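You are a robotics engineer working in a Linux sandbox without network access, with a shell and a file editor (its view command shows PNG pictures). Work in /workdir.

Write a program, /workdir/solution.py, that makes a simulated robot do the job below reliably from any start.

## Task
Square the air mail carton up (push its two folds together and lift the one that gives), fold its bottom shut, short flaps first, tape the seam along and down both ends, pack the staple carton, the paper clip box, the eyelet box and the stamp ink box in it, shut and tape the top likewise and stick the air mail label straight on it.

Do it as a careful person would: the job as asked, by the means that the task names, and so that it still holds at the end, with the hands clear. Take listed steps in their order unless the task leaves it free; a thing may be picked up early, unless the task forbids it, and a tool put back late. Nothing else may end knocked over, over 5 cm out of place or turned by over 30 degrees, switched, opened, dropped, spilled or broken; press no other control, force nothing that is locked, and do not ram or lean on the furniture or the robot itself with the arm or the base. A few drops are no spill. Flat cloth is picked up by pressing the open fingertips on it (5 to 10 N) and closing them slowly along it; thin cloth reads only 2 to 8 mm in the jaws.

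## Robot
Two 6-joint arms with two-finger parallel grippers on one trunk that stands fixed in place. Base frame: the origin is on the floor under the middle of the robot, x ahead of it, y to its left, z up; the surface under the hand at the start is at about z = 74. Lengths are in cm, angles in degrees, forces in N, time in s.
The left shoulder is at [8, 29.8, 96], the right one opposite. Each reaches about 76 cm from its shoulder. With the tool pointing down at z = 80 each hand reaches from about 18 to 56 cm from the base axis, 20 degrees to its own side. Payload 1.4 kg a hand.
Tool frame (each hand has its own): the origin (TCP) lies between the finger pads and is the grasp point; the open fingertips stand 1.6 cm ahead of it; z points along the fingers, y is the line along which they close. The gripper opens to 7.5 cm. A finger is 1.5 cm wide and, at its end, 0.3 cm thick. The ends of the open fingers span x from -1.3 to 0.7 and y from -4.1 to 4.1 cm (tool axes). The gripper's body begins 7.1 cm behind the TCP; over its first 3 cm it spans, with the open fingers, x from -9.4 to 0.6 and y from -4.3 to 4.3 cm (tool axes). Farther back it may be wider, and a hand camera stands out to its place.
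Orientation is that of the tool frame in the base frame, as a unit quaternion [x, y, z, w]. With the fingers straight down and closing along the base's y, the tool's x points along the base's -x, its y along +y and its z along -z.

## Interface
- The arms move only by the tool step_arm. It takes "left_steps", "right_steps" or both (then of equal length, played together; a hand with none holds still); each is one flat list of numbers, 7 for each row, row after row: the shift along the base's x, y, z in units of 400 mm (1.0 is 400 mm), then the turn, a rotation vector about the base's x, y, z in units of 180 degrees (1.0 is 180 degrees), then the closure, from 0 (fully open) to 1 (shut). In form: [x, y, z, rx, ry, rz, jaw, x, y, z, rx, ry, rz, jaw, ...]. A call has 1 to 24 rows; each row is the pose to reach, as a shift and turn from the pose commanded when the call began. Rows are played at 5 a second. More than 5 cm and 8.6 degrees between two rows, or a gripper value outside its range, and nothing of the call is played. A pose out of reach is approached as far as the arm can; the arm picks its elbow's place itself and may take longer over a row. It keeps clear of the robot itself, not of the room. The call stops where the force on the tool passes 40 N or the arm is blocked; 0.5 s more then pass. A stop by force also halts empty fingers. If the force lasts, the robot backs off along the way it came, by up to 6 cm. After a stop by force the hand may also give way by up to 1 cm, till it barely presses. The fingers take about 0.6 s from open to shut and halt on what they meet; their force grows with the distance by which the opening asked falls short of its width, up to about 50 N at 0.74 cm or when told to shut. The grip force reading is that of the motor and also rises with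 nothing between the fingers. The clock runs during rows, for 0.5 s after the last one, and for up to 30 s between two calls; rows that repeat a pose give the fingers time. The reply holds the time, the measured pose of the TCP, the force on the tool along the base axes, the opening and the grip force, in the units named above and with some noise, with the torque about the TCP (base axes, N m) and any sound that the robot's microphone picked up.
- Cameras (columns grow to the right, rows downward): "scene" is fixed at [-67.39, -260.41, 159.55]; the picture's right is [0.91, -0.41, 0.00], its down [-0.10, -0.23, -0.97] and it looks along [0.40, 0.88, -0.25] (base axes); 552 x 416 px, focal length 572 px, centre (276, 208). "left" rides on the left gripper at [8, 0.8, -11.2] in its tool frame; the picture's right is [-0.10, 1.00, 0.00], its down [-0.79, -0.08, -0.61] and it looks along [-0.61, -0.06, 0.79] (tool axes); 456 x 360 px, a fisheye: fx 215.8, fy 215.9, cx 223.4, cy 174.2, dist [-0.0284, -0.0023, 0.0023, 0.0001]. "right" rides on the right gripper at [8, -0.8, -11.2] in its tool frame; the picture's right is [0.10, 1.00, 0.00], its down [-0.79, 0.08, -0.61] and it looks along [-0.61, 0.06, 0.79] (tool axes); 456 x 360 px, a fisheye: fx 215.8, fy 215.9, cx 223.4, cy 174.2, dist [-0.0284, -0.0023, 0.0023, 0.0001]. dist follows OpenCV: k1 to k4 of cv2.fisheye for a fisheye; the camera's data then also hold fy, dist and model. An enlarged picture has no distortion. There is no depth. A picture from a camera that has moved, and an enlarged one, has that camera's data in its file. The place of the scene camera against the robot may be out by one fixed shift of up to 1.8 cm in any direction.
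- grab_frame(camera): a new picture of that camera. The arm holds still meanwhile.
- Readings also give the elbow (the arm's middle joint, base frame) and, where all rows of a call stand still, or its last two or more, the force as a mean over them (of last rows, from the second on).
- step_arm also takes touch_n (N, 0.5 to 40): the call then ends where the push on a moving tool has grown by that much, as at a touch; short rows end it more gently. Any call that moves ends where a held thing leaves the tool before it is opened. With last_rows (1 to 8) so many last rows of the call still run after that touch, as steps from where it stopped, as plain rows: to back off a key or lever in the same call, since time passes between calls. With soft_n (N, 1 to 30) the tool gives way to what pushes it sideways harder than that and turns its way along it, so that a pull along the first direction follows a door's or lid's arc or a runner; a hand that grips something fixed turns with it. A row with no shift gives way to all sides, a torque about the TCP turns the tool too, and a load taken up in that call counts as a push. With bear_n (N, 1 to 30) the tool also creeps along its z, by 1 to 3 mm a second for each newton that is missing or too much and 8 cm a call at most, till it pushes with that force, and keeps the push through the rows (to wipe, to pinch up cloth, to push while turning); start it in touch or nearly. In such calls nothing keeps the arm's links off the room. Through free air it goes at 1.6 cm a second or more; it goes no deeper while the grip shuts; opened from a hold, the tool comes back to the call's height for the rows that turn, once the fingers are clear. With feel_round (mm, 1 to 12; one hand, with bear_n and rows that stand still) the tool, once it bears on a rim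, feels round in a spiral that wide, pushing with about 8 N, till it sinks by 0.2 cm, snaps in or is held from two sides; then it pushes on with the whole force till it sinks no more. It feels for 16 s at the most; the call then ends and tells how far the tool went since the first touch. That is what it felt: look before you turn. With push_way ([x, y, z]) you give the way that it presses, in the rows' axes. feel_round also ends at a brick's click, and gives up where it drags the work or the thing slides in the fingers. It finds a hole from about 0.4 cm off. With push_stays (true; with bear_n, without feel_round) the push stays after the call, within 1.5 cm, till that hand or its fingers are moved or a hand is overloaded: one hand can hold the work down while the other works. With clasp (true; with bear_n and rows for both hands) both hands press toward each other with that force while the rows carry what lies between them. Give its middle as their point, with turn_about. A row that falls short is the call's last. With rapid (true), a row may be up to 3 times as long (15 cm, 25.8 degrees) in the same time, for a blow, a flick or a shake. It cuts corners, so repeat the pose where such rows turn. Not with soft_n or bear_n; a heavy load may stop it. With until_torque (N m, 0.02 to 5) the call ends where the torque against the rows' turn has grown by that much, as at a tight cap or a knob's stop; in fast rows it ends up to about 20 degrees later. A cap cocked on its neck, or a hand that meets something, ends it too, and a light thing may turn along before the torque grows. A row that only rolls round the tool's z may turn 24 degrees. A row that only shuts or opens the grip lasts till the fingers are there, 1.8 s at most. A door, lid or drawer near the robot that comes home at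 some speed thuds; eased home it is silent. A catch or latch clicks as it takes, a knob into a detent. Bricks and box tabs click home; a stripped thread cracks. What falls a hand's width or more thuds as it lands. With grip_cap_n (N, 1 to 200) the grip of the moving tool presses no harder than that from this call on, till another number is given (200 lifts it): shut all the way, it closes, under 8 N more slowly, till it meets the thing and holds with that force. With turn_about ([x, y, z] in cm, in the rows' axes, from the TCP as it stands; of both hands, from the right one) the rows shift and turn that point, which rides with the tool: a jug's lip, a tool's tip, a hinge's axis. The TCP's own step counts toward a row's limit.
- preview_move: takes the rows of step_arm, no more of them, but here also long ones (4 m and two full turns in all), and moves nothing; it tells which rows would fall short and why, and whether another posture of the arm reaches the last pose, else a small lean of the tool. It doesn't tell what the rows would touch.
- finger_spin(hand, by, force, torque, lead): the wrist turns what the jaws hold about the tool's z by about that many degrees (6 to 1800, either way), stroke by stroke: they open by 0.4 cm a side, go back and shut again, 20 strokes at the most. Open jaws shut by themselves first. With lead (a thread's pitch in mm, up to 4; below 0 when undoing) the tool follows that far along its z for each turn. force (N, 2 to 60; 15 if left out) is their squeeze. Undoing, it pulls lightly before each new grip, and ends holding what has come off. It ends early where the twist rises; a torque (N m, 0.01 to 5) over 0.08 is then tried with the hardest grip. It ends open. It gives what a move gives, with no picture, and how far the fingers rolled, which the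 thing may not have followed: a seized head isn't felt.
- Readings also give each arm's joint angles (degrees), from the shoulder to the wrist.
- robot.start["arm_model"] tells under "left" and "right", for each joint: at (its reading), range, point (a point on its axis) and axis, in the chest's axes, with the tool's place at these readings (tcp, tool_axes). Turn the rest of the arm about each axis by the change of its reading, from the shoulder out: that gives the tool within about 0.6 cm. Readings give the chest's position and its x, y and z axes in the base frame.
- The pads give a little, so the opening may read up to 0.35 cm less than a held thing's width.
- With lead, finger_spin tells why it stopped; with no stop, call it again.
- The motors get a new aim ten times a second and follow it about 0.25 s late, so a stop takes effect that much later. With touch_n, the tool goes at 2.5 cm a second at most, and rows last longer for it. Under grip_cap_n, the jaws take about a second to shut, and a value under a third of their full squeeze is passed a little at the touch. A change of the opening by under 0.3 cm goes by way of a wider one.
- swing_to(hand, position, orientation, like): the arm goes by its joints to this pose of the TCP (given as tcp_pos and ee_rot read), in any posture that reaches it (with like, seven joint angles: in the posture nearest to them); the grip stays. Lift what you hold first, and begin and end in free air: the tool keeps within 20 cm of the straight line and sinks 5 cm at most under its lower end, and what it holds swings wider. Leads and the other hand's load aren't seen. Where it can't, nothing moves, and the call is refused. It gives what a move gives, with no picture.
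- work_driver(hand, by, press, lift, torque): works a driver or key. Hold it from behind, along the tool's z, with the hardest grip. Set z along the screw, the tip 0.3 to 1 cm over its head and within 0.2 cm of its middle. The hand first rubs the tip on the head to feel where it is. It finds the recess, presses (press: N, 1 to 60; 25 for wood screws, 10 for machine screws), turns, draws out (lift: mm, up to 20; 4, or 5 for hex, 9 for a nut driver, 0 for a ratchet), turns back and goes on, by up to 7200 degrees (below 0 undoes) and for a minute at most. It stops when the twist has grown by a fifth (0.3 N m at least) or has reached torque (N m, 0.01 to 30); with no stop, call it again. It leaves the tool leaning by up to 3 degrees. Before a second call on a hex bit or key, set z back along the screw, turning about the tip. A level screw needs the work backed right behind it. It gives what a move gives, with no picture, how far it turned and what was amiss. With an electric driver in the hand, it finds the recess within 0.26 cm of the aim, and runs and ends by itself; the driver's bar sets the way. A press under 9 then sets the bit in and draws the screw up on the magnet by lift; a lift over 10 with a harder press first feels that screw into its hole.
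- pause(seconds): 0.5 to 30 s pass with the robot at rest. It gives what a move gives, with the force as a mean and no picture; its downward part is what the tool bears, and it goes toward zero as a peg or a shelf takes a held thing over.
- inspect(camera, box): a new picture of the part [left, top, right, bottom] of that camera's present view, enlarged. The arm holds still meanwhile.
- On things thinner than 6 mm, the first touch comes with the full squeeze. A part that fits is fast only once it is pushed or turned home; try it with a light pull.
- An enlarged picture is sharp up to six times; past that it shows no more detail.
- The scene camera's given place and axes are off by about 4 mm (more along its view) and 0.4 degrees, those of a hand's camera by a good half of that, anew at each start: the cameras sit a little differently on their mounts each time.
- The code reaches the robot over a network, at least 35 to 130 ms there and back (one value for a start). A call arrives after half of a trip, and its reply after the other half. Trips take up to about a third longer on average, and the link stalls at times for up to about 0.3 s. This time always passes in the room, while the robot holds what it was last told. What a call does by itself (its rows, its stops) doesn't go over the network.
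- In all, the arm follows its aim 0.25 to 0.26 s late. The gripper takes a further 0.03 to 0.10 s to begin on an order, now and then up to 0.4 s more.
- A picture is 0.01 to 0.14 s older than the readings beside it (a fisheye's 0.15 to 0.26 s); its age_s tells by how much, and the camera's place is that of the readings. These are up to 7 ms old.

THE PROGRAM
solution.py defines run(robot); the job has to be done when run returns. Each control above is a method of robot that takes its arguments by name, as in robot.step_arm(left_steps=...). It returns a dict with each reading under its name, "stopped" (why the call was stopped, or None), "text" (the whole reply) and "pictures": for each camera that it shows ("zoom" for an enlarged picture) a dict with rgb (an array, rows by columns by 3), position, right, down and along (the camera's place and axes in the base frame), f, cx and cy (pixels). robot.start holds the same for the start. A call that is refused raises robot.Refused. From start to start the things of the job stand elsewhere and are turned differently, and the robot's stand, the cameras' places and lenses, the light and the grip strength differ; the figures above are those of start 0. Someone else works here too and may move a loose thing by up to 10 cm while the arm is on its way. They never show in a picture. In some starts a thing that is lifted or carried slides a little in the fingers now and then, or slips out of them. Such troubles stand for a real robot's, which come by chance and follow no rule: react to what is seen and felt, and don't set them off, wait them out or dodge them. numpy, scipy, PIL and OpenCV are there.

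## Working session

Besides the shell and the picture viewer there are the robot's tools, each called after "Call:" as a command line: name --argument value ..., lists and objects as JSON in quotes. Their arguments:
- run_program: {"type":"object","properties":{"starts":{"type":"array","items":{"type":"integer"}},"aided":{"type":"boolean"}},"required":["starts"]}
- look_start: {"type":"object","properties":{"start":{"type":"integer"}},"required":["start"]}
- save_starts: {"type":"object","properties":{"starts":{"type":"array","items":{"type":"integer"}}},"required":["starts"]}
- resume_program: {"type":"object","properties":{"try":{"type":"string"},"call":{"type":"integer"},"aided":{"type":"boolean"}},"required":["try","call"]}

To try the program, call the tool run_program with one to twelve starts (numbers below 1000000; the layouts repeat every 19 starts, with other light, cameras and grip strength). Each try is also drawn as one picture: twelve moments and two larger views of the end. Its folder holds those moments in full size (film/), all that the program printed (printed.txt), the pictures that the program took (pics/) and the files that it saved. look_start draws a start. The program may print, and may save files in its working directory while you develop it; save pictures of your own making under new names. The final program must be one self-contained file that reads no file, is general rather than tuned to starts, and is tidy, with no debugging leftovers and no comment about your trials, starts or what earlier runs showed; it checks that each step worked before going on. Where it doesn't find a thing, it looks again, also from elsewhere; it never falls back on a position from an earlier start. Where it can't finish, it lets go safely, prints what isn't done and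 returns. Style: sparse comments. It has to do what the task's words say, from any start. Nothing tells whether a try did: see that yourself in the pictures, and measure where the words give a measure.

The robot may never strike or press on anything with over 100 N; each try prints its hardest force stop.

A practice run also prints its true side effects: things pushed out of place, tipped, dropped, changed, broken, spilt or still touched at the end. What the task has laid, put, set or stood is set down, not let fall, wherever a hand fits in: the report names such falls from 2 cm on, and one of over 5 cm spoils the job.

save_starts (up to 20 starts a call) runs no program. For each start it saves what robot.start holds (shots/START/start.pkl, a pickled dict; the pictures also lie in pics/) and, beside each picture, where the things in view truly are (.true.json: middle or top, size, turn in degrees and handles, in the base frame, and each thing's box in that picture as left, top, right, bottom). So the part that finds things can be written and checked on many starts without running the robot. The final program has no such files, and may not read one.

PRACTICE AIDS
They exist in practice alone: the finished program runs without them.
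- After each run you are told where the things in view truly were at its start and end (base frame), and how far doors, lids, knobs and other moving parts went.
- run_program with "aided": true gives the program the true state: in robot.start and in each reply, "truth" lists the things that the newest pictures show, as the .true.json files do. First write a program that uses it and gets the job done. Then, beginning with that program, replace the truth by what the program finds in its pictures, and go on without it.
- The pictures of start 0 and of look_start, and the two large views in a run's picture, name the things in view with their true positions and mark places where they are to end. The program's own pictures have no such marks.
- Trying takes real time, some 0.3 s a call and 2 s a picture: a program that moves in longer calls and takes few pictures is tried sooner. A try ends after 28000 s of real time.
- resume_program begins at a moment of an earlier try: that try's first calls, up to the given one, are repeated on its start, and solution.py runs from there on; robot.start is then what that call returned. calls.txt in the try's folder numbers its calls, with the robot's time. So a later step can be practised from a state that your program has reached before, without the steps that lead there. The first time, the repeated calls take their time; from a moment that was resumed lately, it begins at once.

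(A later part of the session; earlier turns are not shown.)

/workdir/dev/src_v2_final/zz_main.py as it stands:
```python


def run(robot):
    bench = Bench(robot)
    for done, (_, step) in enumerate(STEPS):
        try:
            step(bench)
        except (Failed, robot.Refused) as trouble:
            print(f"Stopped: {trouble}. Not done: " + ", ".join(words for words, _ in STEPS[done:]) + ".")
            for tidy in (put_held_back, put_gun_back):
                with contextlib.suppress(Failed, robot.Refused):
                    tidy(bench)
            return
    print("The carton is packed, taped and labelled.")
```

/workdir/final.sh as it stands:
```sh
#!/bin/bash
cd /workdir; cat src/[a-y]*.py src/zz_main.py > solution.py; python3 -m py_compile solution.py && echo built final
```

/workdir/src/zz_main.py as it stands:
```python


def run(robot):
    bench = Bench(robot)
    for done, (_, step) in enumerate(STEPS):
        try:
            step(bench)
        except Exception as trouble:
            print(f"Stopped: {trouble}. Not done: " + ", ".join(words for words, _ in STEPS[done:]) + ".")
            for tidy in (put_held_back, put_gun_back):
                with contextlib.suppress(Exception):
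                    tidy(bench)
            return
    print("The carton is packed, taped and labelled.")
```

```bash
cd /workdir; cp dev/final_v2.py solution.py; for d in runs/065_*; do echo "== $d"; sed -n '/==== 2/,$p' $d/log.txt | cut -c1-220 | head -40; done
```

```text
== runs/065_start21
==== 2 square the carton up
[96] ~slide_flat:21 | l (47.4 14.7 80.8) e(-0.2 -0.0 0.1) F(-3 1 0) w0.0 | r (55.2 -4.9 81.0) e(0.1 0.0 0.3) F(-3 -2 -0) w0.0  
[98] SEE carton (46.3 9.8 81.4) hd 135  0.98/246 shape(2 0 0 0 0 0 0 0 0) ERR(-0.2 0.1 0.0)(0.0 0.1 -0.5)(0 0 0 0 0 0 0 0 0)
[99] slide_flat:24 | l (47.4 14.7 75.3) e(-0.1 0.1 0.6) F(0 0 9) w0.0 | r (55.0 -4.9 75.5) e(-0.0 0.1 0.8) F(2 -0 8) w0.0  
[100] slide_flat:25 | l (42.0 15.7 75.4) e(2.1 -0.1 0.6) r(-0 -4 1) F(-1 0 3) w0.0 | r (33.3 -3.4 75.5) e(1.0 0.4 0.8) F(3 -2 9) w0.0  
[101] slide_flat:27 | l (39.8 16.0 81.6) e(0.0 0.2 -0.1) F(-0 -0 -0) w0.0 | r (32.5 -4.1 81.5) e(0.2 -0.3 -0.2) F(0 -1 -1) w0.0  
[103] SEE carton (36.2 12.3 81.4) hd 91  0.80/212 shape(2 0 0 0 0 0 0 0 0) ERR(-1.1 0.0 0.0)(0.1 0.1 -0.8)(0 -0 0 0 0 -0 0 0 0)
[104] ~open_flat:3 | l (36.1 24.8 82.0) e(0.0 0.1 0.0) F(-1 -0 -0) w0.0 | r (36.7 -14.2 82.0) e(0.0 -0.1 0.0) F(-2 0 -0) w0.6  
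[106] SEE carton (37.1 12.2 81.4) hd 92  0.88/187 shape(2 0 0 0 0 0 0 0 0) ERR(-0.2 -0.0 0.0)(0.0 -0.0 -0.1)(0 -0 0 0 0 -0 0 0 0)
[107] open_flat:16 | l (36.6 24.6 76.1) e(-0.2 0.0 0.1) F(-1 0 1) w0.0 | r (38.0 -14.2 76.1) e(0.1 -0.0 0.1) F(-2 1 0) w0.6  
[108] open_flat:17 | l (36.6 24.9 74.1) e(-0.2 0.3 -0.0) F(-1 0 4) w0.0 | r (38.1 -14.4 74.4) e(0.1 -0.3 0.2) F(-2 -0 4) w0.6  
[109] open_flat:23 | l (37.1 23.3 74.2) e(0.2 1.1 0.1) F(0 10 4) w0.0 | r (38.2 -12.4 74.5) e(0.3 -0.6 0.1) F(1 -5 2) w0.6  
[110] open_flat:24 | l (36.9 23.3 74.2) e(0.1 0.0 0.0) F(-1 5 3) w0.0 | r (38.2 -12.3 74.5) e(0.3 0.0 -0.0) F(0 -7 3) w0.6  
[111] open_flat:25 | l (37.0 23.3 74.1) e(0.2 0.0 -0.1) F(0 8 8) w0.0 | r (38.2 -12.2 74.6) e(0.4 0.2 0.1) F(2 -11 -0) w0.5  
[112] open_flat:40 | l (37.0 23.4 74.1) e(0.2 0.1 0.0) F(-1 10 9) w0.0 | r (37.9 -8.2 83.8) e(0.1 1.2 1.3) r(4 -0 0) F(1 -10 6) w0.6  lw=44
[113] open_flat:49 | l (37.0 23.5 74.1) e(0.2 0.2 0.0) F(1 6 7) w0.0 | r (37.8 -5.5 86.0) e(-0.1 1.8 1.7) r(6 -0 1) F(-0 -6 5) w2.0  lw=62
[114] open_flat:50 | l (37.0 23.5 74.2) e(0.2 0.2 0.0) F(-1 4 5) w0.0 | r (37.2 3.0 87.5) e(-0.4 0.4 -0.7) F(-0 -1 6) w2.0  lw=100
[115] open_flat:52 | l (36.2 36.2 84.3) e(-0.1 -0.1 -0.1) F(0 0 -1) w0.0  lw=99
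[116] open_flat:53 | r (37.2 12.4 83.8) e(-0.1 -0.2 -0.3) F(-1 -5 8) w2.0  lw=135
[118] open_flat:55 | r (37.7 -1.2 87.5) e(-0.0 -0.1 -0.3) F(1 1 1) w2.0  lw=90
[119] open_flat:56 | r (37.8 -3.7 90.7) e(0.0 -0.1 -0.2) F(-0 0 -1) w2.0  lw=90
[120] ~spy_seek:3 | l (29.6 31.7 99.6) e(-0.1 0.0 0.0) F(0 0 -0) w0.0 | r (29.7 -31.8 99.6) e(0.1 -0.1 0.0) F(1 0 1) w0.0  lw=90
[122] SEE carton (37.3 14.4 81.4) hd 92 seek2 0.93/202 0.41/75 0.10/17 0.28/54 0.45/85 shape(90 1 -0 1 -0 0 0 -1 -3) ERR(-0.1 0.1 0.1)(-0.2 -0.0 0.1)(0 1 -0 1 -0 0 0 -1 -3)
CHECKPOINT 3 call 122 t=190 cpu=9
==== 3 turn its bottom up
[123] ~turn_over:22 | l (37.4 29.4 86.4) e(-0.1 -0.0 -0.1) F(1 1 2) w7.5 | r (38.0 -0.5 86.4) e(-0.2 -0.0 -0.1) F(0 -0 2) w7.5  lw=90
[125] SEE carton (37.1 14.4 81.4) hd 92  0.90/186 shape(90 3 -1 1 -1 0 -1 -0 -1) ERR(-0.3 0.1 0.1)(-0.2 -0.0 0.2)(0 3 -1 1 -1 0 -1 -0 -1)
[126] turn_over:25 | l (37.1 25.9 83.7) e(-0.2 0.1 0.2) F(-1 9 0) w7.5 | r (37.9 3.0 84.1) e(-0.1 -0.0 0.6) F(-1 -10 3) w7.5  lw=91
[127] turn_over:26 | l (44.1 15.4 86.5) e(-0.0 -0.0 0.3) F(-3 6 1) w7.5 | r (44.0 -7.6 86.1) e(-0.1 -0.1 -0.0) F(-2 -6 -1) w7.5  lw=92
[128] turn_over:27 | l (44.3 15.4 86.3) e(0.2 -0.0 1.4) F(-2 7 4) w7.5 | r (44.3 -7.6 86.0) e(0.2 -0.2 1.0) F(-2 -7 2) w7.5  lw=92
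[129] turn_over:29 | l (44.3 19.0 88.4) e(-0.1 0.1 -0.4) F(2 -0 -0) w7.5 | r (44.3 -11.0 88.6) e(-0.1 -0.0 -0.2) F(2 0 -0) w7.5  lw=91
[130] ~spy_seek:3 | l (29.6 31.7 99.6) e(-0.0 -0.0 0.0) F(1 0 1) w0.0 | r (29.7 -31.9 99.5) e(0.1 -0.2 -0.0) F(1 0 1) w0.0  lw=91
[132] SEE carton (41.9 3.6 86.1) hd 89 seek2 0.83/151 0.07/15 0.47/71 0.22/44 0.44/69 shape(91 2 -3 2 -2 1 -2 1 -1) ERR(-0.3 -0.1 -0.0)(0.0 0.1 -0.3)(-0 2 -3 2 -2 1 -2 -0 -1)
CHECKPOINT 4 call 132 t=212 cpu=10
FINISHED
== runs/065_start22
==== 2 square the carton up
[109] ~slide_flat:21 | l (52.4 7.6 80.9) e(-0.3 0.1 0.2) F(-3 2 0) w0.0 | r (45.2 -12.1 80.9) e(-0.0 0.0 0.2) F(-1 -0 0) w0.0  
[111] SEE carton (54.1 2.5 81.4) hd 42  0.98/229 shape(2 0 0 0 0 0 0 0 0) ERR(-0.2 0.0 0.0)(-0.0 -0.0 0.1)(0 0 0 0 0 0 0 0 0)
[112] slide_flat:24 | l (52.6 7.4 75.6) e(-0.0 -0.2 0.9) F(-2 0 9) w0.0 | r (45.0 -12.0 75.1) e(-0.1 0.0 0.4) F(-2 -2 7) w0.0  
[113] slide_flat:25 | l (33.8 14.7 75.5) e(1.5 -0.1 0.8) F(3 4 11) w0.0 | r (40.2 -5.2 75.2) e(0.4 -0.4 0.5) F(-4 -3 6) w0.0  
[114] slide_flat:27 | l (32.6 15.0 81.6) e(0.4 0.2 -0.1) F(0 -1 -1) w0.0 | r (39.8 -5.0 81.5) e(0.1 -0.2 -0.2) F(-1 -0 -1) w0.0  
[116] SEE carton (38.1 12.4 81.4) hd 80  0.91/246 shape(2 0 0 0 0 0 0 0 0) ERR(-0.1 0.1 -0.0)(0.0 -0.1 -0.3)(0 -0 -0 0 0 -0 0 0 0)
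[117] ~slide_flat:21 | l (38.0 16.0 80.8) e(0.2 0.0 0.1) F(-1 -0 -0) w0.0 | r (35.9 -5.0 80.7) e(-0.0 0.0 -0.0) F(1 0 0) w0.0  
[119] SEE carton (38.1 12.5 81.4) hd 80  0.98/239 shape(2 0 0 0 0 0 0 0 0) ERR(-0.1 0.2 0.0)(0.0 -0.1 -0.3)(0 -0 -0 0 0 -0 0 0 0)
[120] slide_flat:24 | l (37.9 16.2 75.4) e(0.1 0.2 0.7) F(-3 2 13) w0.0 | r (35.9 -5.0 75.1) e(-0.2 -0.1 0.4) F(1 -2 9) w0.0  
[121] slide_flat:25 | l (36.4 15.8 75.5) e(1.2 0.3 0.8) F(2 2 9) w0.0 | r (37.1 -5.5 75.1) e(0.2 -0.1 0.4) F(-5 -3 7) w0.0  
[122] slide_flat:27 | l (35.3 15.9 81.6) e(0.2 0.4 -0.1) F(0 1 -1) w0.0 | r (36.8 -5.3 81.6) e(-0.0 0.1 -0.1) F(1 0 -1) w0.0  
[124] SEE carton (37.0 12.4 81.4) hd 86  0.97/255 shape(2 0 0 0 0 0 0 0 0) ERR(-0.3 0.1 0.0)(0.0 -0.1 -0.5)(0 -0 -0 0 0 -0 0 0 0)
[125] ~open_flat:3 | l (37.9 24.8 82.0) e(0.1 0.1 0.0) F(-1 -0 0) w0.0 | r (35.0 -13.9 81.9) e(-0.2 0.0 -0.0) F(-1 -0 1) w0.6  
[127] SEE carton (37.1 12.2 81.4) hd 86  0.86/169 shape(2 0 0 0 0 0 0 0 0) ERR(-0.1 -0.1 0.0)(-0.0 -0.1 -0.5)(0 -0 -0 0 0 -0 0 0 0)
[128] open_flat:16 | l (37.8 24.8 76.0) e(-0.1 0.2 0.0) F(-1 -0 0) w0.0 | r (35.3 -14.3 76.3) e(-0.1 -0.1 0.3) F(-1 1 1) w0.6  
[129] open_flat:17 | l (37.8 24.8 74.4) e(-0.1 0.2 0.2) F(-2 0 5) w0.0 | r (35.1 -14.6 74.1) e(-0.3 -0.4 -0.1) F(-1 -1 4) w0.6  
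[130] open_flat:23 | l (38.2 23.1 74.5) e(0.4 0.9 0.1) F(1 7 2) w0.0 | r (35.3 -12.5 74.1) e(-0.2 -0.7 0.1) F(-2 -9 4) w0.6  
[131] open_flat:24 | l (38.1 23.1 74.5) e(0.3 -0.0 -0.0) F(0 6 3) w0.0 | r (35.3 -12.5 74.1) e(-0.2 0.0 0.0) F(-1 -8 3) w0.6  
[132] open_flat:25 | l (38.2 23.1 74.4) e(0.3 -0.1 -0.1) F(0 8 8) w0.0 | r (35.6 -12.4 74.2) e(0.1 0.1 0.1) F(-1 -9 0) w0.5  
[133] open_flat:40 | l (38.2 23.1 74.4) e(0.4 -0.0 -0.0) F(0 10 9) w0.0 | r (35.9 -8.4 83.5) e(0.2 1.2 1.3) r(3 -0 1) F(-1 -10 6) w0.6  lw=44
[134] open_flat:49 | l (38.2 23.2 74.4) e(0.4 0.1 -0.0) F(1 5 7) w0.0 | r (36.1 -5.8 85.6) e(0.1 1.7 1.4) r(5 -1 2) F(-0 -4 2) w2.0  lw=62
[135] open_flat:50 | l (38.2 23.2 74.4) e(0.4 0.1 -0.0) F(1 3 5) w0.0 | r (36.5 2.5 87.2) e(-0.2 0.2 -1.0) F(-1 -2 7) w2.0  lw=98
[136] open_flat:52 | l (38.6 36.1 83.9) e(-0.1 0.0 -0.5) F(2 0 -0) w0.0  lw=98
[137] open_flat:53 | r (37.2 12.0 83.4) e(-0.2 -0.4 -0.7) F(-1 -4 7) w2.0  lw=135
[139] open_flat:55 | r (36.4 -1.4 87.6) e(-0.0 -0.1 -0.2) F(-1 -0 0) w2.0  lw=90
[140] open_flat:56 | r (36.4 -3.9 90.7) e(0.1 -0.0 -0.2) F(0 -0 -1) w2.0  lw=90
[141] ~spy_seek:3 | l (29.7 31.8 99.5) e(0.1 0.1 -0.0) F(0 -0 0) w0.0 | r (29.8 -31.6 99.3) e(0.2 0.1 -0.2) F(0 0 1) w0.0  lw=90
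[143] SEE carton (37.6 14.4 81.4) hd 86 seek2 0.96/209 0.45/85 0.49/86 0.51/101 0.10/16 shape(90 1 -0 1 -1 0 -1 -0 -2) ERR(-0.0 0.0 0.1)(-0.2 -0.1 -0.5)(0 1 -1 1 -1 0 -1 -0 -2)
CHECKPOINT 3 call 143 t=217 cpu=10
==== 3 turn its bottom up
[144] ~turn_over:22 | l (39.4 29.3 86.4) e(0.2 0.0 -0.1) F(-0 0 0) w7.5 | r (37.0 -0.7 86.4) e(-0.1 -0.0 -0.0) F(1 0 0) w7.5  lw=90
[146] SEE carton (37.4 14.5 81.4) hd 86  0.88/156 shape(90 4 -1 1 -1 0 -2 0 -0) ERR(-0.2 0.1 0.0)(-0.1 -0.1 -0.3)(0 3 -1 1 -1 0 -2 0 -0)
[147] turn_over:25 | l (38.8 26.1 83.6) e(0.1 0.2 0.1) F(1 7 -1) w7.5 | r (36.9 3.2 84.2) e(-0.2 0.2 0.7) F(-1 -8 2) w7.5  lw=92
[148] turn_over:26 | l (44.5 15.4 86.6) e(0.4 -0.0 0.4) F(-2 5 0) w7.5 | r (44.0 -7.4 86.5) e(-0.1 0.0 0.3) F(-3 -6 0) w7.5  lw=97
[149] turn_over:27 | l (44.8 15.3 86.4) e(0.7 -0.2 1.5) F(-2 5 4) w7.5 | r (44.1 -7.6 85.7) e(0.0 -0.1 0.7) F(-4 -6 3) w7.5  lw=96
[150] turn_over:29 | l (44.5 19.1 88.4) e(0.0 0.1 -0.4) F(2 0 -1) w7.5 | r (44.4 -11.0 88.5) e(0.0 -0.0 -0.3) F(2 1 -0) w7.5  lw=96
[151] ~spy_seek:3 | l (29.7 31.6 99.5) e(0.1 -0.1 -0.0) F(0 0 1) w0.0 | r (29.6 -31.6 99.7) e(-0.0 0.1 0.1) F(2 -1 0) w0.0  lw=96
[153] SEE carton (42.1 3.1 86.1) hd 84 seek2 0.88/159 0.09/18 0.52/77 0.17/28 0.17/29 shape(96 2 -2 -3 -3 2 -1 1 -2) ERR(-0.1 0.0 0.0)(-0.1 -0.1 -0.5)(-0 2 -2 -3 -3 1 -1 -1 -2)
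CHECKPOINT 4 call 153 t=238 cpu=11
== runs/065_start23
==== 2 square the carton up
[57] ~slide_flat:21 | l (39.5 20.7 80.5) e(-0.1 0.2 -0.1) F(2 0 -1) w0.0 | r (39.5 -0.5 80.8) e(-0.1 0.0 0.1) F(-2 -2 0) w0.0  
[59] SEE carton (39.6 16.9 81.4) hd 90  0.98/285 shape(2 0 0 0 0 0 0 0 0) ERR(-0.4 -0.1 0.0)(0.0 0.0 0.1)(0 0 0 0 0 0 0 0 0)
[60] slide_flat:24 | l (39.6 20.6 75.1) e(0.0 0.2 0.4) F(0 1 10) w0.0 | r (39.3 -0.6 75.4) e(-0.3 0.0 0.7) F(-0 -1 10) w0.0  
[61] slide_flat:25 | l (39.7 17.7 75.2) e(0.6 1.2 0.5) F(-0 4 11) w0.0 | r (39.4 -3.5 75.5) e(0.4 1.0 0.7) F(2 1 5) w0.0  
[62] slide_flat:27 | l (39.0 16.6 81.4) e(-0.0 0.1 -0.3) F(0 -0 -2) w0.0 | r (38.7 -4.2 81.8) e(-0.3 0.3 0.1) F(0 0 -2) w0.0  
[64] SEE carton (39.6 14.3 81.4) hd 89  0.99/268 shape(2 0 0 0 0 0 0 0 0) ERR(-0.4 -0.2 0.0)(0.0 -0.0 0.1)(0 -0 0 0 0 -0 0 0 0)
[65] ~slide_flat:21 | l (39.8 17.6 80.8) e(0.2 -0.2 0.0) F(-1 0 1) w0.0 | r (39.3 -3.0 81.0) e(-0.2 0.2 0.3) F(-1 -1 0) w0.0  
[67] SEE carton (39.7 14.4 81.4) hd 90  0.99/251 shape(2 0 0 0 0 0 0 0 0) ERR(-0.4 -0.1 0.0)(0.0 0.0 0.3)(0 -0 0 0 0 -0 0 0 0)
[68] slide_flat:24 | l (39.6 18.0 75.1) e(-0.1 0.1 0.4) F(-0 0 9) w0.0 | r (39.3 -3.0 75.3) e(-0.3 0.1 0.7) F(-1 -1 8) w0.0  
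[69] slide_flat:25 | l (39.5 17.6 75.2) e(0.5 1.0 0.5) F(-0 4 13) w0.0 | r (39.4 -3.3 75.4) e(0.3 1.2 0.7) F(0 2 3) w0.0  
[70] slide_flat:27 | l (39.0 16.6 81.5) e(0.1 0.1 -0.2) F(0 0 -1) w0.0 | r (38.8 -4.3 81.6) e(-0.2 0.2 -0.1) F(0 0 -1) w0.0  
[72] SEE carton (39.7 14.2 81.4) hd 89  0.99/269 shape(2 0 0 0 0 0 0 0 0) ERR(-0.3 -0.1 0.0)(0.0 -0.0 0.1)(0 -0 0 0 0 -0 0 0 0)
[73] ~slide_flat:21 | l (39.8 17.8 80.7) e(0.1 0.0 -0.0) F(-1 1 1) w0.0 | r (39.3 -3.1 80.9) e(-0.2 0.2 0.2) F(-0 -1 1) w0.0  
[75] SEE carton (39.7 14.3 81.4) hd 89  0.98/251 shape(2 0 0 0 0 0 0 0 0) ERR(-0.4 -0.1 0.0)(0.0 0.0 0.1)(0 -0 0 0 0 -0 0 0 0)
[76] slide_flat:24 | l (39.5 18.1 75.1) e(-0.2 0.3 0.4) F(-2 -0 10) w0.0 | r (39.2 -3.2 75.3) e(-0.3 -0.0 0.6) F(0 0 10) w0.0  
[77] slide_flat:25 | l (39.4 17.7 75.1) e(0.4 1.2 0.4) F(-0 5 15) w0.0 | r (39.4 -3.4 75.4) e(0.3 1.0 0.7) F(0 2 5) w0.0  
[78] slide_flat:27 | l (38.7 16.5 81.6) e(-0.2 -0.0 -0.1) F(0 -0 -1) w0.0 | r (38.8 -4.4 81.9) e(-0.2 0.1 0.2) F(-0 0 -2) w0.0  
[80] SEE carton (39.7 13.9 81.4) hd 89  0.99/273 shape(2 0 0 0 0 0 0 0 0) ERR(-0.3 -0.2 0.0)(0.0 0.0 -0.0)(0 -0 0 0 0 -0 0 0 0)
[81] ~open_flat:3 | l (39.9 26.4 82.0) e(-0.0 0.1 0.0) F(-2 -1 0) w0.0 | r (39.1 -12.5 82.0) e(-0.1 -0.1 0.0) F(1 0 0) w0.6  
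[83] SEE carton (39.8 14.0 81.4) hd 89  0.84/166 shape(2 0 0 0 0 0 0 0 0) ERR(-0.3 -0.2 0.0)(0.0 0.0 0.1)(0 -0 0 0 0 -0 0 0 0)
[84] open_flat:16 | l (39.8 26.4 75.8) e(-0.2 0.0 -0.2) F(-1 -1 1) w0.0 | r (39.5 -12.4 75.8) e(0.2 0.0 -0.2) F(0 0 0) w0.6  
[85] open_flat:17 | l (39.7 26.6 74.1) e(-0.3 0.2 -0.1) F(0 -1 4) w0.0 | r (39.2 -12.6 74.3) e(-0.2 -0.2 0.1) F(-2 -0 5) w0.6  
[86] open_flat:23 | l (40.0 25.0 74.2) e(0.1 1.0 0.1) F(1 7 2) w0.0 | r (39.3 -10.8 74.4) e(-0.1 -0.8 0.1) F(-2 -6 3) w0.6  
[87] open_flat:24 | l (39.9 25.0 74.2) e(-0.1 -0.0 -0.0) F(-1 6 2) w0.0 | r (39.3 -10.8 74.4) e(-0.1 0.0 0.0) F(-1 -6 4) w0.6  
[88] open_flat:25 | l (39.9 25.0 74.1) e(-0.0 -0.0 -0.1) F(-0 9 9) w0.0 | r (39.5 -10.7 74.5) e(0.1 0.1 0.1) F(-1 -11 0) w0.5  
[89] open_flat:40 | l (39.9 25.1 74.1) e(0.0 0.1 0.0) F(-0 9 8) w0.0 | r (39.5 -6.7 83.7) e(0.1 1.2 1.3) r(3 -0 1) F(1 -11 5) w0.6  lw=44
[90] open_flat:49 | l (40.0 25.2 74.1) e(0.1 0.3 0.0) F(1 5 8) w0.0 | r (39.6 -3.8 85.9) e(-0.1 1.9 1.7) r(6 -0 1) F(-1 -6 5) w2.0  lw=62
[91] open_flat:50 | l (40.0 25.3 74.1) e(0.1 0.3 0.1) F(-0 4 4) w0.0 | r (39.4 4.5 87.4) e(-0.4 0.3 -0.8) F(-2 -2 7) w2.0  lw=99
[92] open_flat:52 | l (40.0 37.7 84.2) e(-0.1 -0.3 -0.2) F(2 1 0) w0.0  lw=98
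[93] open_flat:53 | r (39.9 13.7 83.7) e(-0.1 -0.5 -0.5) F(-2 -5 8) w2.0  lw=135
[95] open_flat:55 | r (39.6 0.5 87.4) e(-0.2 -0.1 -0.4) F(1 1 0) w2.0  lw=82
[96] open_flat:56 | r (39.7 -2.3 90.5) e(-0.0 -0.3 -0.4) F(1 1 -2) w2.0  lw=82
[97] ~spy_seek:3 | l (29.4 31.8 99.6) e(-0.2 0.1 0.1) F(1 0 -0) w0.0 | r (29.6 -31.6 99.7) e(-0.0 0.1 0.2) F(2 0 1) w0.0  lw=82
[99] SEE carton (40.1 15.7 81.4) hd 89 seek2 0.90/189 0.59/117 0.31/57 0.61/119 0.10/17 shape(82 -1 -1 0 -2 -0 -1 0 -2) ERR(-0.3 -0.1 0.1)(0.1 -0.1 0.1)(-0 -1 -1 0 -2 -0 -1 0 -2)
CHECKPOINT 3 call 99 t=145 cpu=8
==== 3 turn its bottom up
[100] ~turn_over:22 | l (40.8 30.6 86.4) e(-0.2 -0.0 -0.1) F(1 1 1) w7.5 | r (40.2 -1.1 86.4) e(-0.2 0.1 -0.1) F(0 -0 2) w7.5  lw=82
[102] SEE carton (40.1 16.0 81.4) hd 89  0.82/159 shape(82 -1 -1 0 -1 -0 -0 0 -0) ERR(-0.2 0.1 0.0)(0.1 -0.0 0.6)(-0 -1 -1 0 -1 -0 -0 0 -0)
[103] turn_over:25 | l (40.9 26.7 83.8) e(0.0 0.2 0.3) F(0 9 -0) w7.5 | r (40.5 3.5 84.0) e(-0.1 -0.1 0.5) F(-1 -9 2) w7.5  lw=91
== runs/065_start33
==== 2 square the carton up
[73] ~slide_flat:21 | l (43.2 24.0 80.7) e(-0.3 -0.1 0.0) F(-1 0 2) w0.0 | r (51.2 4.4 80.9) e(0.1 -0.0 0.2) F(-3 -2 0) w0.0  
[75] SEE carton (40.0 13.1 81.4) hd -171  0.91/165 shape(2 0 0 0 0 0 0 0 0) ERR(-0.5 0.2 0.0)(-0.1 0.1 -0.1)(0 0 0 0 0 0 0 0 0)
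[76] slide_flat:24 | l (43.1 24.0 75.5) e(-0.1 -0.0 0.8) F(0 2 11) w0.0 | r (50.8 4.4 75.4) e(0.1 -0.0 0.7) F(2 -1 8) w0.0  
[77] slide_flat:25 | l (40.6 15.7 75.5) e(0.8 -0.1 0.8) F(-4 2 9) w0.0 | r (33.2 -3.9 75.2) e(0.9 -0.1 0.5) F(4 -1 7) w0.0  
[78] slide_flat:27 | l (39.8 15.8 81.6) e(0.1 0.0 -0.1) F(0 0 -2) w0.0 | r (32.5 -4.3 81.4) e(0.2 -0.5 -0.3) F(-0 -1 -2) w0.0  
[80] SEE carton (31.2 8.9 81.4) hd 149  0.92/181 shape(2 0 0 0 0 0 0 0 0) ERR(-0.2 0.2 0.0)(-0.0 0.0 0.1)(0 -0 0 -1 0 -0 0 -1 0)
[81] ~slide_flat:21 | l (33.4 15.1 80.6) e(-0.0 -0.0 -0.1) F(2 1 -0) w0.0 | r (40.9 -4.6 80.7) e(-0.1 -0.1 0.0) F(-3 -0 1) w0.0  
[83] SEE carton (31.3 8.8 81.4) hd 148  0.97/221 shape(2 0 0 0 0 0 0 0 0) ERR(-0.2 0.1 0.0)(-0.0 0.0 -0.4)(0 -0 0 -1 0 -0 0 -1 0)
[84] slide_flat:24 | l (33.4 15.0 75.3) e(-0.1 0.0 0.6) F(-2 2 16) w0.0 | r (40.9 -4.8 75.2) e(-0.1 -0.1 0.5) F(-1 -0 7) w0.0  
[85] slide_flat:25 | l (41.5 15.6 75.5) e(1.6 -0.2 0.7) r(-1 -4 0) F(-2 0 4) w0.0 | r (33.3 -3.6 75.3) e(1.0 0.2 0.6) F(5 -1 7) w0.0  
[86] slide_flat:27 | l (39.7 15.9 81.7) e(-0.1 0.1 -0.0) F(-0 1 -1) w0.0 | r (32.5 -4.1 81.4) e(0.2 -0.2 -0.3) F(-0 -0 -1) w0.0  
[88] SEE carton (35.5 12.1 81.4) hd 107  0.96/257 shape(2 0 0 0 0 0 0 0 0) ERR(-0.2 0.3 0.0)(-0.0 0.0 -0.1)(0 -0 0 -0 0 0 -0 -0 0)
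[89] ~slide_flat:21 | l (35.9 15.7 80.7) e(-0.1 -0.1 -0.0) F(2 0 -0) w0.0 | r (39.0 -4.9 80.7) e(0.0 0.1 0.0) F(-1 -0 -0) w0.0  
[91] SEE carton (35.6 11.9 81.4) hd 106  0.99/246 shape(2 0 0 0 0 0 0 0 0) ERR(-0.1 0.2 0.0)(-0.0 0.0 -0.4)(0 -0 0 -0 0 0 -0 -0 0)
[92] slide_flat:24 | l (35.9 15.6 75.2) e(-0.1 0.0 0.5) F(-2 2 12) w0.0 | r (39.0 -5.3 75.2) e(-0.1 -0.2 0.5) F(-1 0 8) w0.0  
[93] slide_flat:25 | l (39.0 16.1 75.4) e(1.4 -0.3 0.7) r(-1 -3 1) F(-2 1 4) w0.0 | r (35.3 -4.5 75.3) e(0.8 -0.1 0.6) F(3 -2 7) w0.0  
[94] slide_flat:27 | l (37.4 16.5 81.7) e(-0.0 0.1 -0.0) F(-1 -1 -1) w0.0 | r (34.6 -4.8 81.6) e(0.1 -0.4 -0.1) F(-1 -1 -1) w0.0  
[96] SEE carton (37.2 12.6 81.4) hd 90  0.98/305 shape(2 0 0 0 0 0 0 0 0) ERR(-0.2 0.3 0.0)(-0.0 0.0 -0.1)(0 -0 0 -0 0 -0 -0 -0 0)
[97] ~open_flat:3 | l (37.1 25.0 82.0) e(-0.1 -0.0 0.0) F(-2 -2 -0) w0.0 | r (37.3 -13.8 82.0) e(0.1 -0.0 -0.0) F(-1 0 -0) w0.6  
[99] SEE carton (37.3 12.4 81.4) hd 90  0.81/161 shape(2 0 0 0 0 0 0 0 0) ERR(-0.1 0.1 0.0)(-0.1 0.0 -0.3)(0 -0 0 -0 0 -0 -0 -0 0)
[100] open_flat:16 | l (37.3 24.8 76.0) e(0.0 0.0 0.0) F(-0 -0 0) w0.0 | r (37.2 -14.0 76.0) e(-0.0 0.0 -0.0) F(1 1 2) w0.6  
[101] open_flat:17 | l (37.2 24.9 74.3) e(-0.1 0.1 0.1) F(1 2 4) w0.0 | r (37.1 -14.4 74.2) e(-0.1 -0.3 -0.0) F(-1 0 4) w0.6  
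[102] open_flat:23 | l (37.5 23.1 74.3) e(0.1 0.7 0.1) F(0 7 2) w0.0 | r (37.2 -12.4 74.2) e(-0.0 -0.8 0.1) F(-1 -8 4) w0.6  
[103] open_flat:24 | l (37.3 23.1 74.3) e(0.0 -0.0 -0.0) F(0 7 4) w0.0 | r (37.2 -12.4 74.2) e(-0.1 -0.0 -0.0) F(-1 -7 4) w0.6  
[104] open_flat:25 | l (37.4 23.1 74.3) e(0.1 0.0 -0.1) F(-1 10 9) w0.0 | r (37.4 -12.3 74.3) e(0.1 0.1 0.1) F(0 -10 1) w0.5  
[105] open_flat:40 | l (37.4 23.1 74.3) e(0.1 0.0 0.0) F(-0 10 9) w0.0 | r (37.3 -8.5 83.4) e(0.0 1.0 1.2) r(4 0 0) F(0 -11 5) w0.6  lw=43
[106] open_flat:49 | l (37.5 23.3 74.3) e(0.2 0.2 -0.0) F(0 5 7) w0.0 | r (37.3 -6.0 85.5) e(-0.1 1.6 1.3) r(5 0 1) F(-0 -3 3) w2.0  lw=60
[107] open_flat:50 | l (37.4 23.2 74.3) e(0.1 0.2 0.0) F(-1 4 4) w0.0 | r (37.2 2.6 87.4) e(-0.2 0.3 -0.9) F(-2 -2 6) w2.0  lw=98
[108] open_flat:52 | l (37.6 35.8 84.2) e(0.2 -0.3 -0.2) F(1 1 -0) w0.0  lw=98
[109] open_flat:53 | r (37.6 12.1 83.5) e(0.1 -0.3 -0.6) F(-0 -4 7) w2.0  lw=135
[111] open_flat:55 | r (37.5 -1.4 87.5) e(0.0 -0.0 -0.3) F(2 0 0) w2.0  lw=90
[112] open_flat:56 | r (37.3 -4.0 90.6) e(-0.2 -0.1 -0.3) F(-1 1 -1) w2.0  lw=90
[113] ~spy_seek:3 | l (29.6 31.6 99.6) e(0.0 -0.1 0.0) F(1 1 -1) w0.0 | r (29.5 -31.7 99.3) e(-0.1 -0.0 -0.2) F(0 0 -1) w0.0  lw=90
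[115] SEE carton (37.4 14.0 81.4) hd 90 seek2 0.92/185 0.42/84 0.11/17 0.27/54 0.29/58 shape(90 1 -1 2 0 0 -0 -0 0) ERR(-0.1 0.0 0.1)(-0.2 -0.0 0.2)(-0 1 -1 1 0 0 -1 -1 0)
CHECKPOINT 3 call 115 t=177 cpu=9
==== 3 turn its bottom up
[116] ~turn_over:22 | l (38.0 28.9 86.4) e(-0.1 -0.0 -0.1) F(0 1 0) w7.5 | r (37.9 -1.2 86.3) e(-0.1 -0.1 -0.2) F(-0 -1 1) w7.5  lw=90
[118] SEE carton (37.4 14.2 81.4) hd 90  0.85/163 shape(90 -1 -0 2 -0 0 -0 0 0) ERR(-0.2 0.2 0.0)(-0.1 0.0 0.3)(0 -1 -0 1 -0 0 -1 0 0)
[119] turn_over:25 | l (37.8 25.5 83.6) e(-0.2 -0.1 0.1) F(0 8 -0) w7.5 | r (37.9 2.8 84.3) e(-0.1 0.0 0.7) F(-1 -8 5) w7.5  lw=91
== runs/065_start35
==== 2 square the carton up
[93] ~slide_flat:21 | l (38.7 7.9 80.4) e(-0.3 -0.2 -0.3) F(1 -1 -0) w0.0 | r (40.6 -12.8 80.7) e(-0.3 0.0 -0.0) F(0 0 1) w0.0  
[95] SEE carton (38.7 4.6 81.4) hd 100  0.99/241 shape(2 0 0 0 0 0 0 0 0) ERR(-0.2 0.1 -0.0)(0.1 0.1 -0.0)(0 0 0 0 0 0 0 0 0)
[96] slide_flat:24 | l (38.8 8.1 75.2) e(-0.3 -0.1 0.5) F(-1 0 10) w0.0 | r (40.6 -12.6 75.3) e(-0.3 0.1 0.6) F(1 -2 10) w0.0  
[97] slide_flat:25 | l (38.7 13.1 75.3) e(1.7 -0.3 0.6) r(-1 -4 0) F(-3 -1 4) w0.0 | r (35.6 -7.4 75.3) e(0.5 0.1 0.6) F(3 -2 8) w0.0  
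[98] slide_flat:27 | l (36.9 13.5 81.6) e(-0.1 0.1 -0.1) F(0 -1 -0) w0.0 | r (35.1 -7.8 81.4) e(0.1 -0.3 -0.3) F(-0 0 -1) w0.0  
[100] SEE carton (37.5 9.5 81.4) hd 88  0.97/314 shape(2 0 0 0 0 0 0 0 0) ERR(-0.4 0.1 0.0)(0.1 0.1 0.1)(0 -0 0 0 0 -0 0 0 0)
[101] ~slide_flat:21 | l (37.4 13.0 80.9) e(-0.0 -0.0 0.2) F(-2 1 0) w0.0 | r (37.0 -7.9 80.8) e(-0.1 0.1 0.1) F(-1 1 0) w0.0  
[103] SEE carton (37.7 9.3 81.4) hd 88  0.97/278 shape(2 0 0 0 0 0 0 0 0) ERR(-0.2 -0.1 0.0)(0.1 0.1 -0.1)(0 -0 0 0 0 -0 0 0 0)
[104] slide_flat:24 | l (37.3 12.8 75.2) e(-0.3 -0.0 0.5) F(-1 2 11) w0.0 | r (37.1 -8.2 75.2) e(-0.2 -0.0 0.5) F(-0 -1 10) w0.0  
[105] slide_flat:25 | l (37.1 12.8 75.3) e(1.1 -0.7 0.6) r(-1 -3 -0) F(2 -1 6) w0.0 | r (37.0 -7.9 75.4) e(0.8 -0.4 0.6) F(-1 -3 8) w0.0  
[106] slide_flat:27 | l (35.6 13.4 81.5) e(-0.2 -0.1 -0.2) F(0 0 -1) w0.0 | r (36.0 -7.8 81.4) e(-0.2 -0.3 -0.3) F(-1 -1 -0) w0.0  
[108] SEE carton (37.2 9.6 81.4) hd 89  0.99/323 shape(2 0 0 0 0 0 0 0 0) ERR(-0.4 0.1 0.0)(0.1 0.1 0.0)(0 -0 0 0 0 -0 0 0 0)
[109] ~open_flat:3 | l (37.3 22.1 82.1) e(-0.0 0.1 0.1) F(-1 -1 -0) w0.0 | r (36.9 -16.7 82.0) e(-0.0 0.1 -0.0) F(-2 1 0) w0.6  
[111] SEE carton (37.5 9.4 81.4) hd 89  0.82/165 shape(2 0 0 0 0 0 0 0 0) ERR(-0.1 -0.1 0.0)(0.0 0.0 -0.3)(0 -0 0 0 0 -0 0 0 0)
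[112] open_flat:16 | l (37.6 22.0 76.0) e(-0.1 0.2 0.0) F(-0 -1 1) w0.0 | r (36.9 -17.0 76.0) e(-0.2 0.0 -0.0) F(-0 0 1) w0.6  
[113] open_flat:17 | l (37.7 22.2 74.2) e(-0.1 0.4 -0.0) F(-0 0 5) w0.0 | r (36.7 -17.2 74.2) e(-0.4 -0.3 -0.0) F(-1 -1 5) w0.6  
[114] open_flat:23 | l (37.9 20.4 74.3) e(0.2 1.0 0.1) F(2 7 3) w0.0 | r (37.0 -15.2 74.2) e(-0.1 -0.7 0.1) F(0 -8 3) w0.6  
[115] open_flat:24 | l (37.8 20.4 74.3) e(0.1 0.0 -0.0) F(-1 6 2) w0.0 | r (37.0 -15.2 74.2) e(-0.1 0.0 -0.0) F(-1 -7 4) w0.6  
[116] open_flat:25 | l (37.9 20.4 74.2) e(0.2 -0.0 -0.1) F(1 8 9) w0.0 | r (37.0 -15.1 74.4) e(-0.1 0.1 0.1) F(-2 -8 0) w0.5  
[117] open_flat:40 | l (37.8 20.6 74.2) e(0.1 0.2 -0.0) F(-0 12 9) w0.0 | r (37.2 -11.4 83.2) e(0.1 0.9 0.9) r(3 -0 0) F(0 -12 6) w0.6  lw=41
[118] open_flat:49 | l (37.9 20.7 74.2) e(0.2 0.3 -0.0) F(1 6 7) w0.0 | r (37.3 -8.7 85.6) e(-0.1 1.6 1.3) r(5 -0 1) F(-1 -5 3) w2.0  lw=60
[119] open_flat:50 | l (37.9 20.7 74.2) e(0.1 0.3 0.0) F(0 5 5) w0.0 | r (37.2 -0.2 87.4) e(-0.3 0.1 -0.8) F(-0 -2 5) w2.0  lw=97
[120] open_flat:52 | l (37.9 33.5 84.1) e(0.0 0.1 -0.3) F(1 0 -1) w0.0  lw=97
[121] open_flat:53 | r (37.7 9.4 83.6) e(0.0 -0.3 -0.5) F(-1 -4 9) w2.0  lw=135
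[123] open_flat:55 | r (37.4 -4.2 87.6) e(-0.1 -0.1 -0.2) F(2 1 -1) w2.0  lw=90
[124] open_flat:56 | r (37.4 -6.6 90.5) e(-0.0 -0.1 -0.3) F(-1 0 -1) w2.0  lw=90
[125] ~spy_seek:3 | l (29.5 31.8 99.5) e(-0.1 0.1 -0.0) F(-0 1 -2) w0.0 | r (29.4 -31.7 99.3) e(-0.2 -0.0 -0.2) F(1 1 1) w0.0  lw=90
[127] SEE carton (37.6 11.8 81.4) hd 88 seek2 0.93/198 0.38/74 0.15/23 0.32/57 0.32/63 shape(90 0 0 1 -1 1 -0 -2 -4) ERR(-0.2 0.1 0.1)(-0.2 -0.1 -0.6)(0 -0 0 1 -1 0 -0 -2 -4)
CHECKPOINT 3 call 127 t=190 cpu=10
==== 3 turn its bottom up
[128] ~turn_over:22 | l (38.6 26.7 86.5) e(-0.1 -0.1 -0.0) F(0 0 2) w7.5 | r (37.3 -3.2 86.2) e(-0.3 0.0 -0.3) F(-0 -0 1) w7.5  lw=90
[130] SEE carton (37.5 11.9 81.4) hd 89  0.88/167 shape(90 3 -0 1 -0 1 -1 0 -1) ERR(-0.3 0.2 0.0)(-0.1 -0.1 0.4)(0 3 -0 1 -0 0 -1 0 -1)
[131] turn_over:25 | l (38.1 23.3 83.8) e(-0.2 0.1 0.2) F(0 8 1) w7.5 | r (37.8 0.4 84.1) e(-0.1 0.0 0.5) F(-1 -9 3) w7.5  lw=91
[132] turn_over:26 | l (44.3 13.4 86.7) e(0.2 -0.0 0.5) F(-2 6 2) w7.5 | r (44.0 -9.5 86.3) e(-0.1 -0.1 0.1) F(-3 -6 1) w7.5  lw=92
[133] turn_over:27 | l (44.5 13.3 86.6) e(0.4 -0.1 1.6) F(0 8 5) w7.5 | r (44.2 -9.6 85.7) e(0.1 -0.2 0.8) F(-1 -7 2) w7.5  lw=92
[134] turn_over:29 | l (44.4 17.0 88.5) e(-0.0 0.0 -0.3) F(1 1 -0) w7.5 | r (44.4 -12.9 88.5) e(-0.1 0.1 -0.3) F(3 -0 -1) w7.5  lw=92
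[135] ~spy_seek:3 | l (29.3 31.9 99.5) e(-0.3 0.2 -0.0) F(2 -1 0) w0.0 | r (29.4 -31.7 99.5) e(-0.2 -0.0 -0.0) F(1 1 2) w0.0  lw=92
[137] SEE carton (41.9 1.8 86.1) hd 88 seek2 0.79/146 0.04/9 0.49/72 0.13/18 0.17/27 shape(91 1 -1 1 -2 1 -1 0 -2) ERR(-0.2 0.1 -0.0)(0.0 0.1 -0.4)(-1 1 -1 1 -2 1 -1 -1 -2)
CHECKPOINT 4 call 137 t=212 cpu=10
== runs/065_start37
==== 2 square the carton up
[110] ~slide_flat:21 | l (35.9 8.2 80.5) e(-0.2 0.0 -0.2) F(0 -0 -1) w0.0 | r (39.9 -12.3 80.8) e(-0.1 0.1 0.1) F(0 -0 1) w0.0  
[112] SEE carton (35.5 4.4 81.4) hd 112  0.98/243 shape(2 0 0 0 0 0 0 0 0) ERR(-0.1 0.2 0.0)(0.0 0.0 -0.3)(0 0 0 0 0 0 0 0 0)
[113] slide_flat:24 | l (35.9 8.3 75.3) e(-0.2 0.0 0.6) F(-0 1 10) w0.0 | r (39.9 -12.4 75.2) e(-0.2 -0.0 0.5) F(-0 -0 9) w0.0  
[114] slide_flat:25 | l (45.5 16.2 75.4) e(1.5 -0.1 0.7) r(-1 -3 1) F(-3 0 6) w0.0 | r (40.3 -4.2 75.3) e(0.2 0.1 0.6) F(3 -1 7) w0.0  
[115] slide_flat:27 | l (44.0 16.4 81.6) e(0.0 0.1 -0.1) F(-0 1 -0) w0.0 | r (40.1 -4.6 81.5) e(0.1 -0.2 -0.2) F(0 -0 0) w0.0  
[117] SEE carton (42.9 12.4 81.4) hd 89  0.99/300 shape(2 0 0 0 0 0 0 0 0) ERR(-0.1 0.1 0.0)(0.0 -0.0 -0.0)(0 -0 0 0 0 -0 0 0 0)
[118] ~open_flat:3 | l (43.2 24.9 82.0) e(-0.0 0.1 0.0) F(-2 -1 -0) w0.0 | r (42.5 -14.1 82.1) e(0.2 -0.1 0.1) F(-1 -0 1) w0.6  
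[120] SEE carton (43.0 12.2 81.4) hd 89  0.84/166 shape(2 0 0 0 0 0 0 0 0) ERR(-0.1 -0.1 0.0)(0.0 -0.0 -0.1)(0 -0 0 0 0 -0 0 0 0)
[121] open_flat:16 | l (43.3 24.7 75.9) e(0.0 0.1 -0.1) F(-0 1 1) w0.0 | r (42.3 -14.3 76.1) e(-0.1 -0.1 0.1) F(1 -0 -0) w0.6  
[122] open_flat:17 | l (43.2 24.9 74.3) e(-0.1 0.3 0.2) F(0 0 5) w0.0 | r (42.2 -14.5 74.2) e(-0.1 -0.3 0.0) F(0 0 3) w0.6  
[123] open_flat:23 | l (43.4 23.4 74.4) e(0.2 1.1 0.1) F(1 7 2) w0.0 | r (42.1 -12.3 74.3) e(-0.2 -0.5 0.1) F(-2 -6 3) w0.6  
[124] open_flat:24 | l (43.3 23.3 74.4) e(0.1 -0.0 -0.0) F(-1 6 3) w0.0 | r (42.1 -12.2 74.3) e(-0.3 0.1 0.0) F(-4 -8 4) w0.6  
[125] open_flat:25 | l (43.4 23.3 74.3) e(0.2 -0.0 -0.1) F(1 8 9) w0.0 | r (42.1 -12.1 74.4) e(-0.2 0.1 0.1) F(-2 -10 2) w0.6  
[126] open_flat:40 | l (43.4 23.5 74.3) e(0.2 0.2 -0.0) F(0 10 9) w0.0 | r (42.4 -8.1 83.5) e(-0.0 1.2 1.2) r(4 0 1) F(1 -12 6) w0.6  lw=43
[127] open_flat:49 | l (43.5 23.6 74.3) e(0.2 0.3 0.0) F(-0 5 8) w0.0 | r (42.5 -5.4 85.7) e(-0.1 2.0 1.5) r(5 -0 2) F(0 -5 3) w2.0  lw=61
[128] open_flat:50 | l (43.5 23.6 74.4) e(0.3 0.3 0.0) F(-0 4 4) w0.0 | r (42.7 3.1 87.4) e(-0.3 0.6 -0.9) F(-1 -1 4) w2.0  lw=99
[129] open_flat:52 | l (43.5 36.4 84.2) e(-0.0 0.1 -0.2) F(1 2 -0) w0.0  lw=98
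[130] open_flat:53 | r (43.1 12.4 83.6) e(-0.0 -0.1 -0.6) F(-4 -5 9) w2.0  lw=135
[132] open_flat:55 | r (42.8 -1.2 87.5) e(-0.1 -0.1 -0.3) F(2 1 -0) w2.0  lw=90
[133] open_flat:56 | r (42.7 -3.7 90.5) e(-0.1 0.0 -0.3) F(-2 0 -0) w2.0  lw=90
[134] ~spy_seek:3 | l (29.6 31.7 99.5) e(0.0 0.0 -0.1) F(1 0 -0) w0.0 | r (29.6 -31.6 99.6) e(-0.0 0.0 0.0) F(1 0 1) w0.0  lw=90
[136] SEE carton (43.3 14.2 81.4) hd 88 seek2 0.95/191 0.51/81 0.50/81 0.08/12 0.27/48 shape(90 1 0 0 -1 0 -0 -1 -3) ERR(0.0 -0.0 0.1)(-0.1 -0.1 -0.2)(0 0 0 0 -1 0 -0 -1 -3)
CHECKPOINT 3 call 136 t=217 cpu=10
==== 3 turn its bottom up
[137] ~turn_over:22 | l (44.2 29.2 86.5) e(-0.1 -0.0 -0.1) F(0 1 0) w7.5 | r (43.4 -0.8 86.5) e(-0.1 -0.0 -0.1) F(0 -1 1) w7.5  lw=90
[139] SEE carton (43.3 14.3 81.4) hd 89  0.81/150 shape(90 1 -1 0 -0 0 -1 0 0) ERR(0.0 0.1 0.0)(-0.1 -0.1 0.1)(0 0 -1 0 -0 0 -1 0 0)
[140] turn_over:25 | l (43.8 25.8 83.6) e(-0.4 0.0 0.0) F(1 8 -1) w7.5 | r (43.4 3.0 84.2) e(-0.3 0.1 0.6) F(-1 -9 2) w7.5  lw=91
[141] turn_over:26 | l (44.2 15.5 86.4) e(0.0 0.0 0.3) F(-2 6 2) w7.5 | r (44.2 -7.5 86.3) e(-0.0 -0.0 0.2) F(-2 -5 0) w7.5  lw=94
[142] turn_over:27 | l (44.3 15.3 86.2) e(0.1 -0.1 1.3) F(-1 6 5) w7.5 | r (44.3 -7.6 85.5) e(0.1 -0.1 0.6) F(-1 -6 2) w7.5  lw=94
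[143] turn_over:29 | l (44.4 19.0 88.5) e(-0.1 0.1 -0.3) F(1 1 -2) w7.5 | r (44.5 -11.1 88.6) e(0.0 -0.1 -0.2) F(1 1 -0) w7.5  lw=93
[144] ~spy_seek:3 | l (29.5 31.7 99.6) e(-0.1 0.0 0.0) F(1 0 1) w0.0 | r (29.6 -31.7 99.5) e(-0.0 -0.0 -0.0) F(2 0 0) w0.0  lw=93
[146] SEE carton (42.0 3.4 86.2) hd 87 seek2 0.91/133 0.17/28 0.52/75 0.15/30 0.53/78 shape(93 1 -2 0 -1 1 -1 0 -2) ERR(-0.1 -0.0 0.0)(-0.0 -0.1 -0.1)(0 1 -2 0 -1 1 -1 0 -2)
CHECKPOINT 4 call 146 t=238 cpu=11
FINISHED
```

```bash
cd /workdir && ./final.sh && python3 /tmp/unused.py; wc solution.py; diff dev/final_v2.py solution.py; cp solution.py dev/final_v3.py; ls runs 2>/dev/null | tail -3; ls
```

```text
built final
unused run 2122
2134 lines; longest 130 0
  2133  13012 103473 solution.py
1336c1336,1337
<         return sum(rooms) - 0.3 * y + 0.15 * flat_x - 0.05 * flat_y
---
>         overhang = max(bench.near + 13 - flat_x, 0)
>         return sum(rooms) - 0.3 * (y + overhang + max(flat_y - 3, 0)) + 0.15 * flat_x - 0.05 * flat_y
1338c1339,1340
<     tried(max(lattice((2, 3, 4), [x for x in far - np.arange(4) if x == far or x >= bench.near + 13], range(-2, 4)), key=tried))
---
>     depths = [x for x in far - np.arange(7) if x == far or x >= max(bench.near + 11, 36)]
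>     tried(max(lattice((2, 3, 4), depths, range(-2, 7)), key=tried))
1399c1401
<             leans = [facing(h, 0, pitch, 15, roll) for pitch, roll in ((75, 0), (62, 0), (88, 0), (100, 0), (90, 60))]
---
>             leans = [facing(h, 0, pitch, 15, roll) for pitch, roll in ((75, 0), (62, 0), (88, 0), (100, 0), (90, 60), (50, 0))]
2125c2127
<         except (Failed, robot.Refused) as trouble:
---
>         except Exception as trouble:
2128c2130
<                 with contextlib.suppress(Failed, robot.Refused):
---
>                 with contextlib.suppress(Exception):
065_start33
065_start35
065_start37
__pycache__
dev
dry.sh
final.sh
lg.sh
mk.sh
mont.py
pics
runs
shots
show.sh
solution.py
src
start0
tools_truth.py
```

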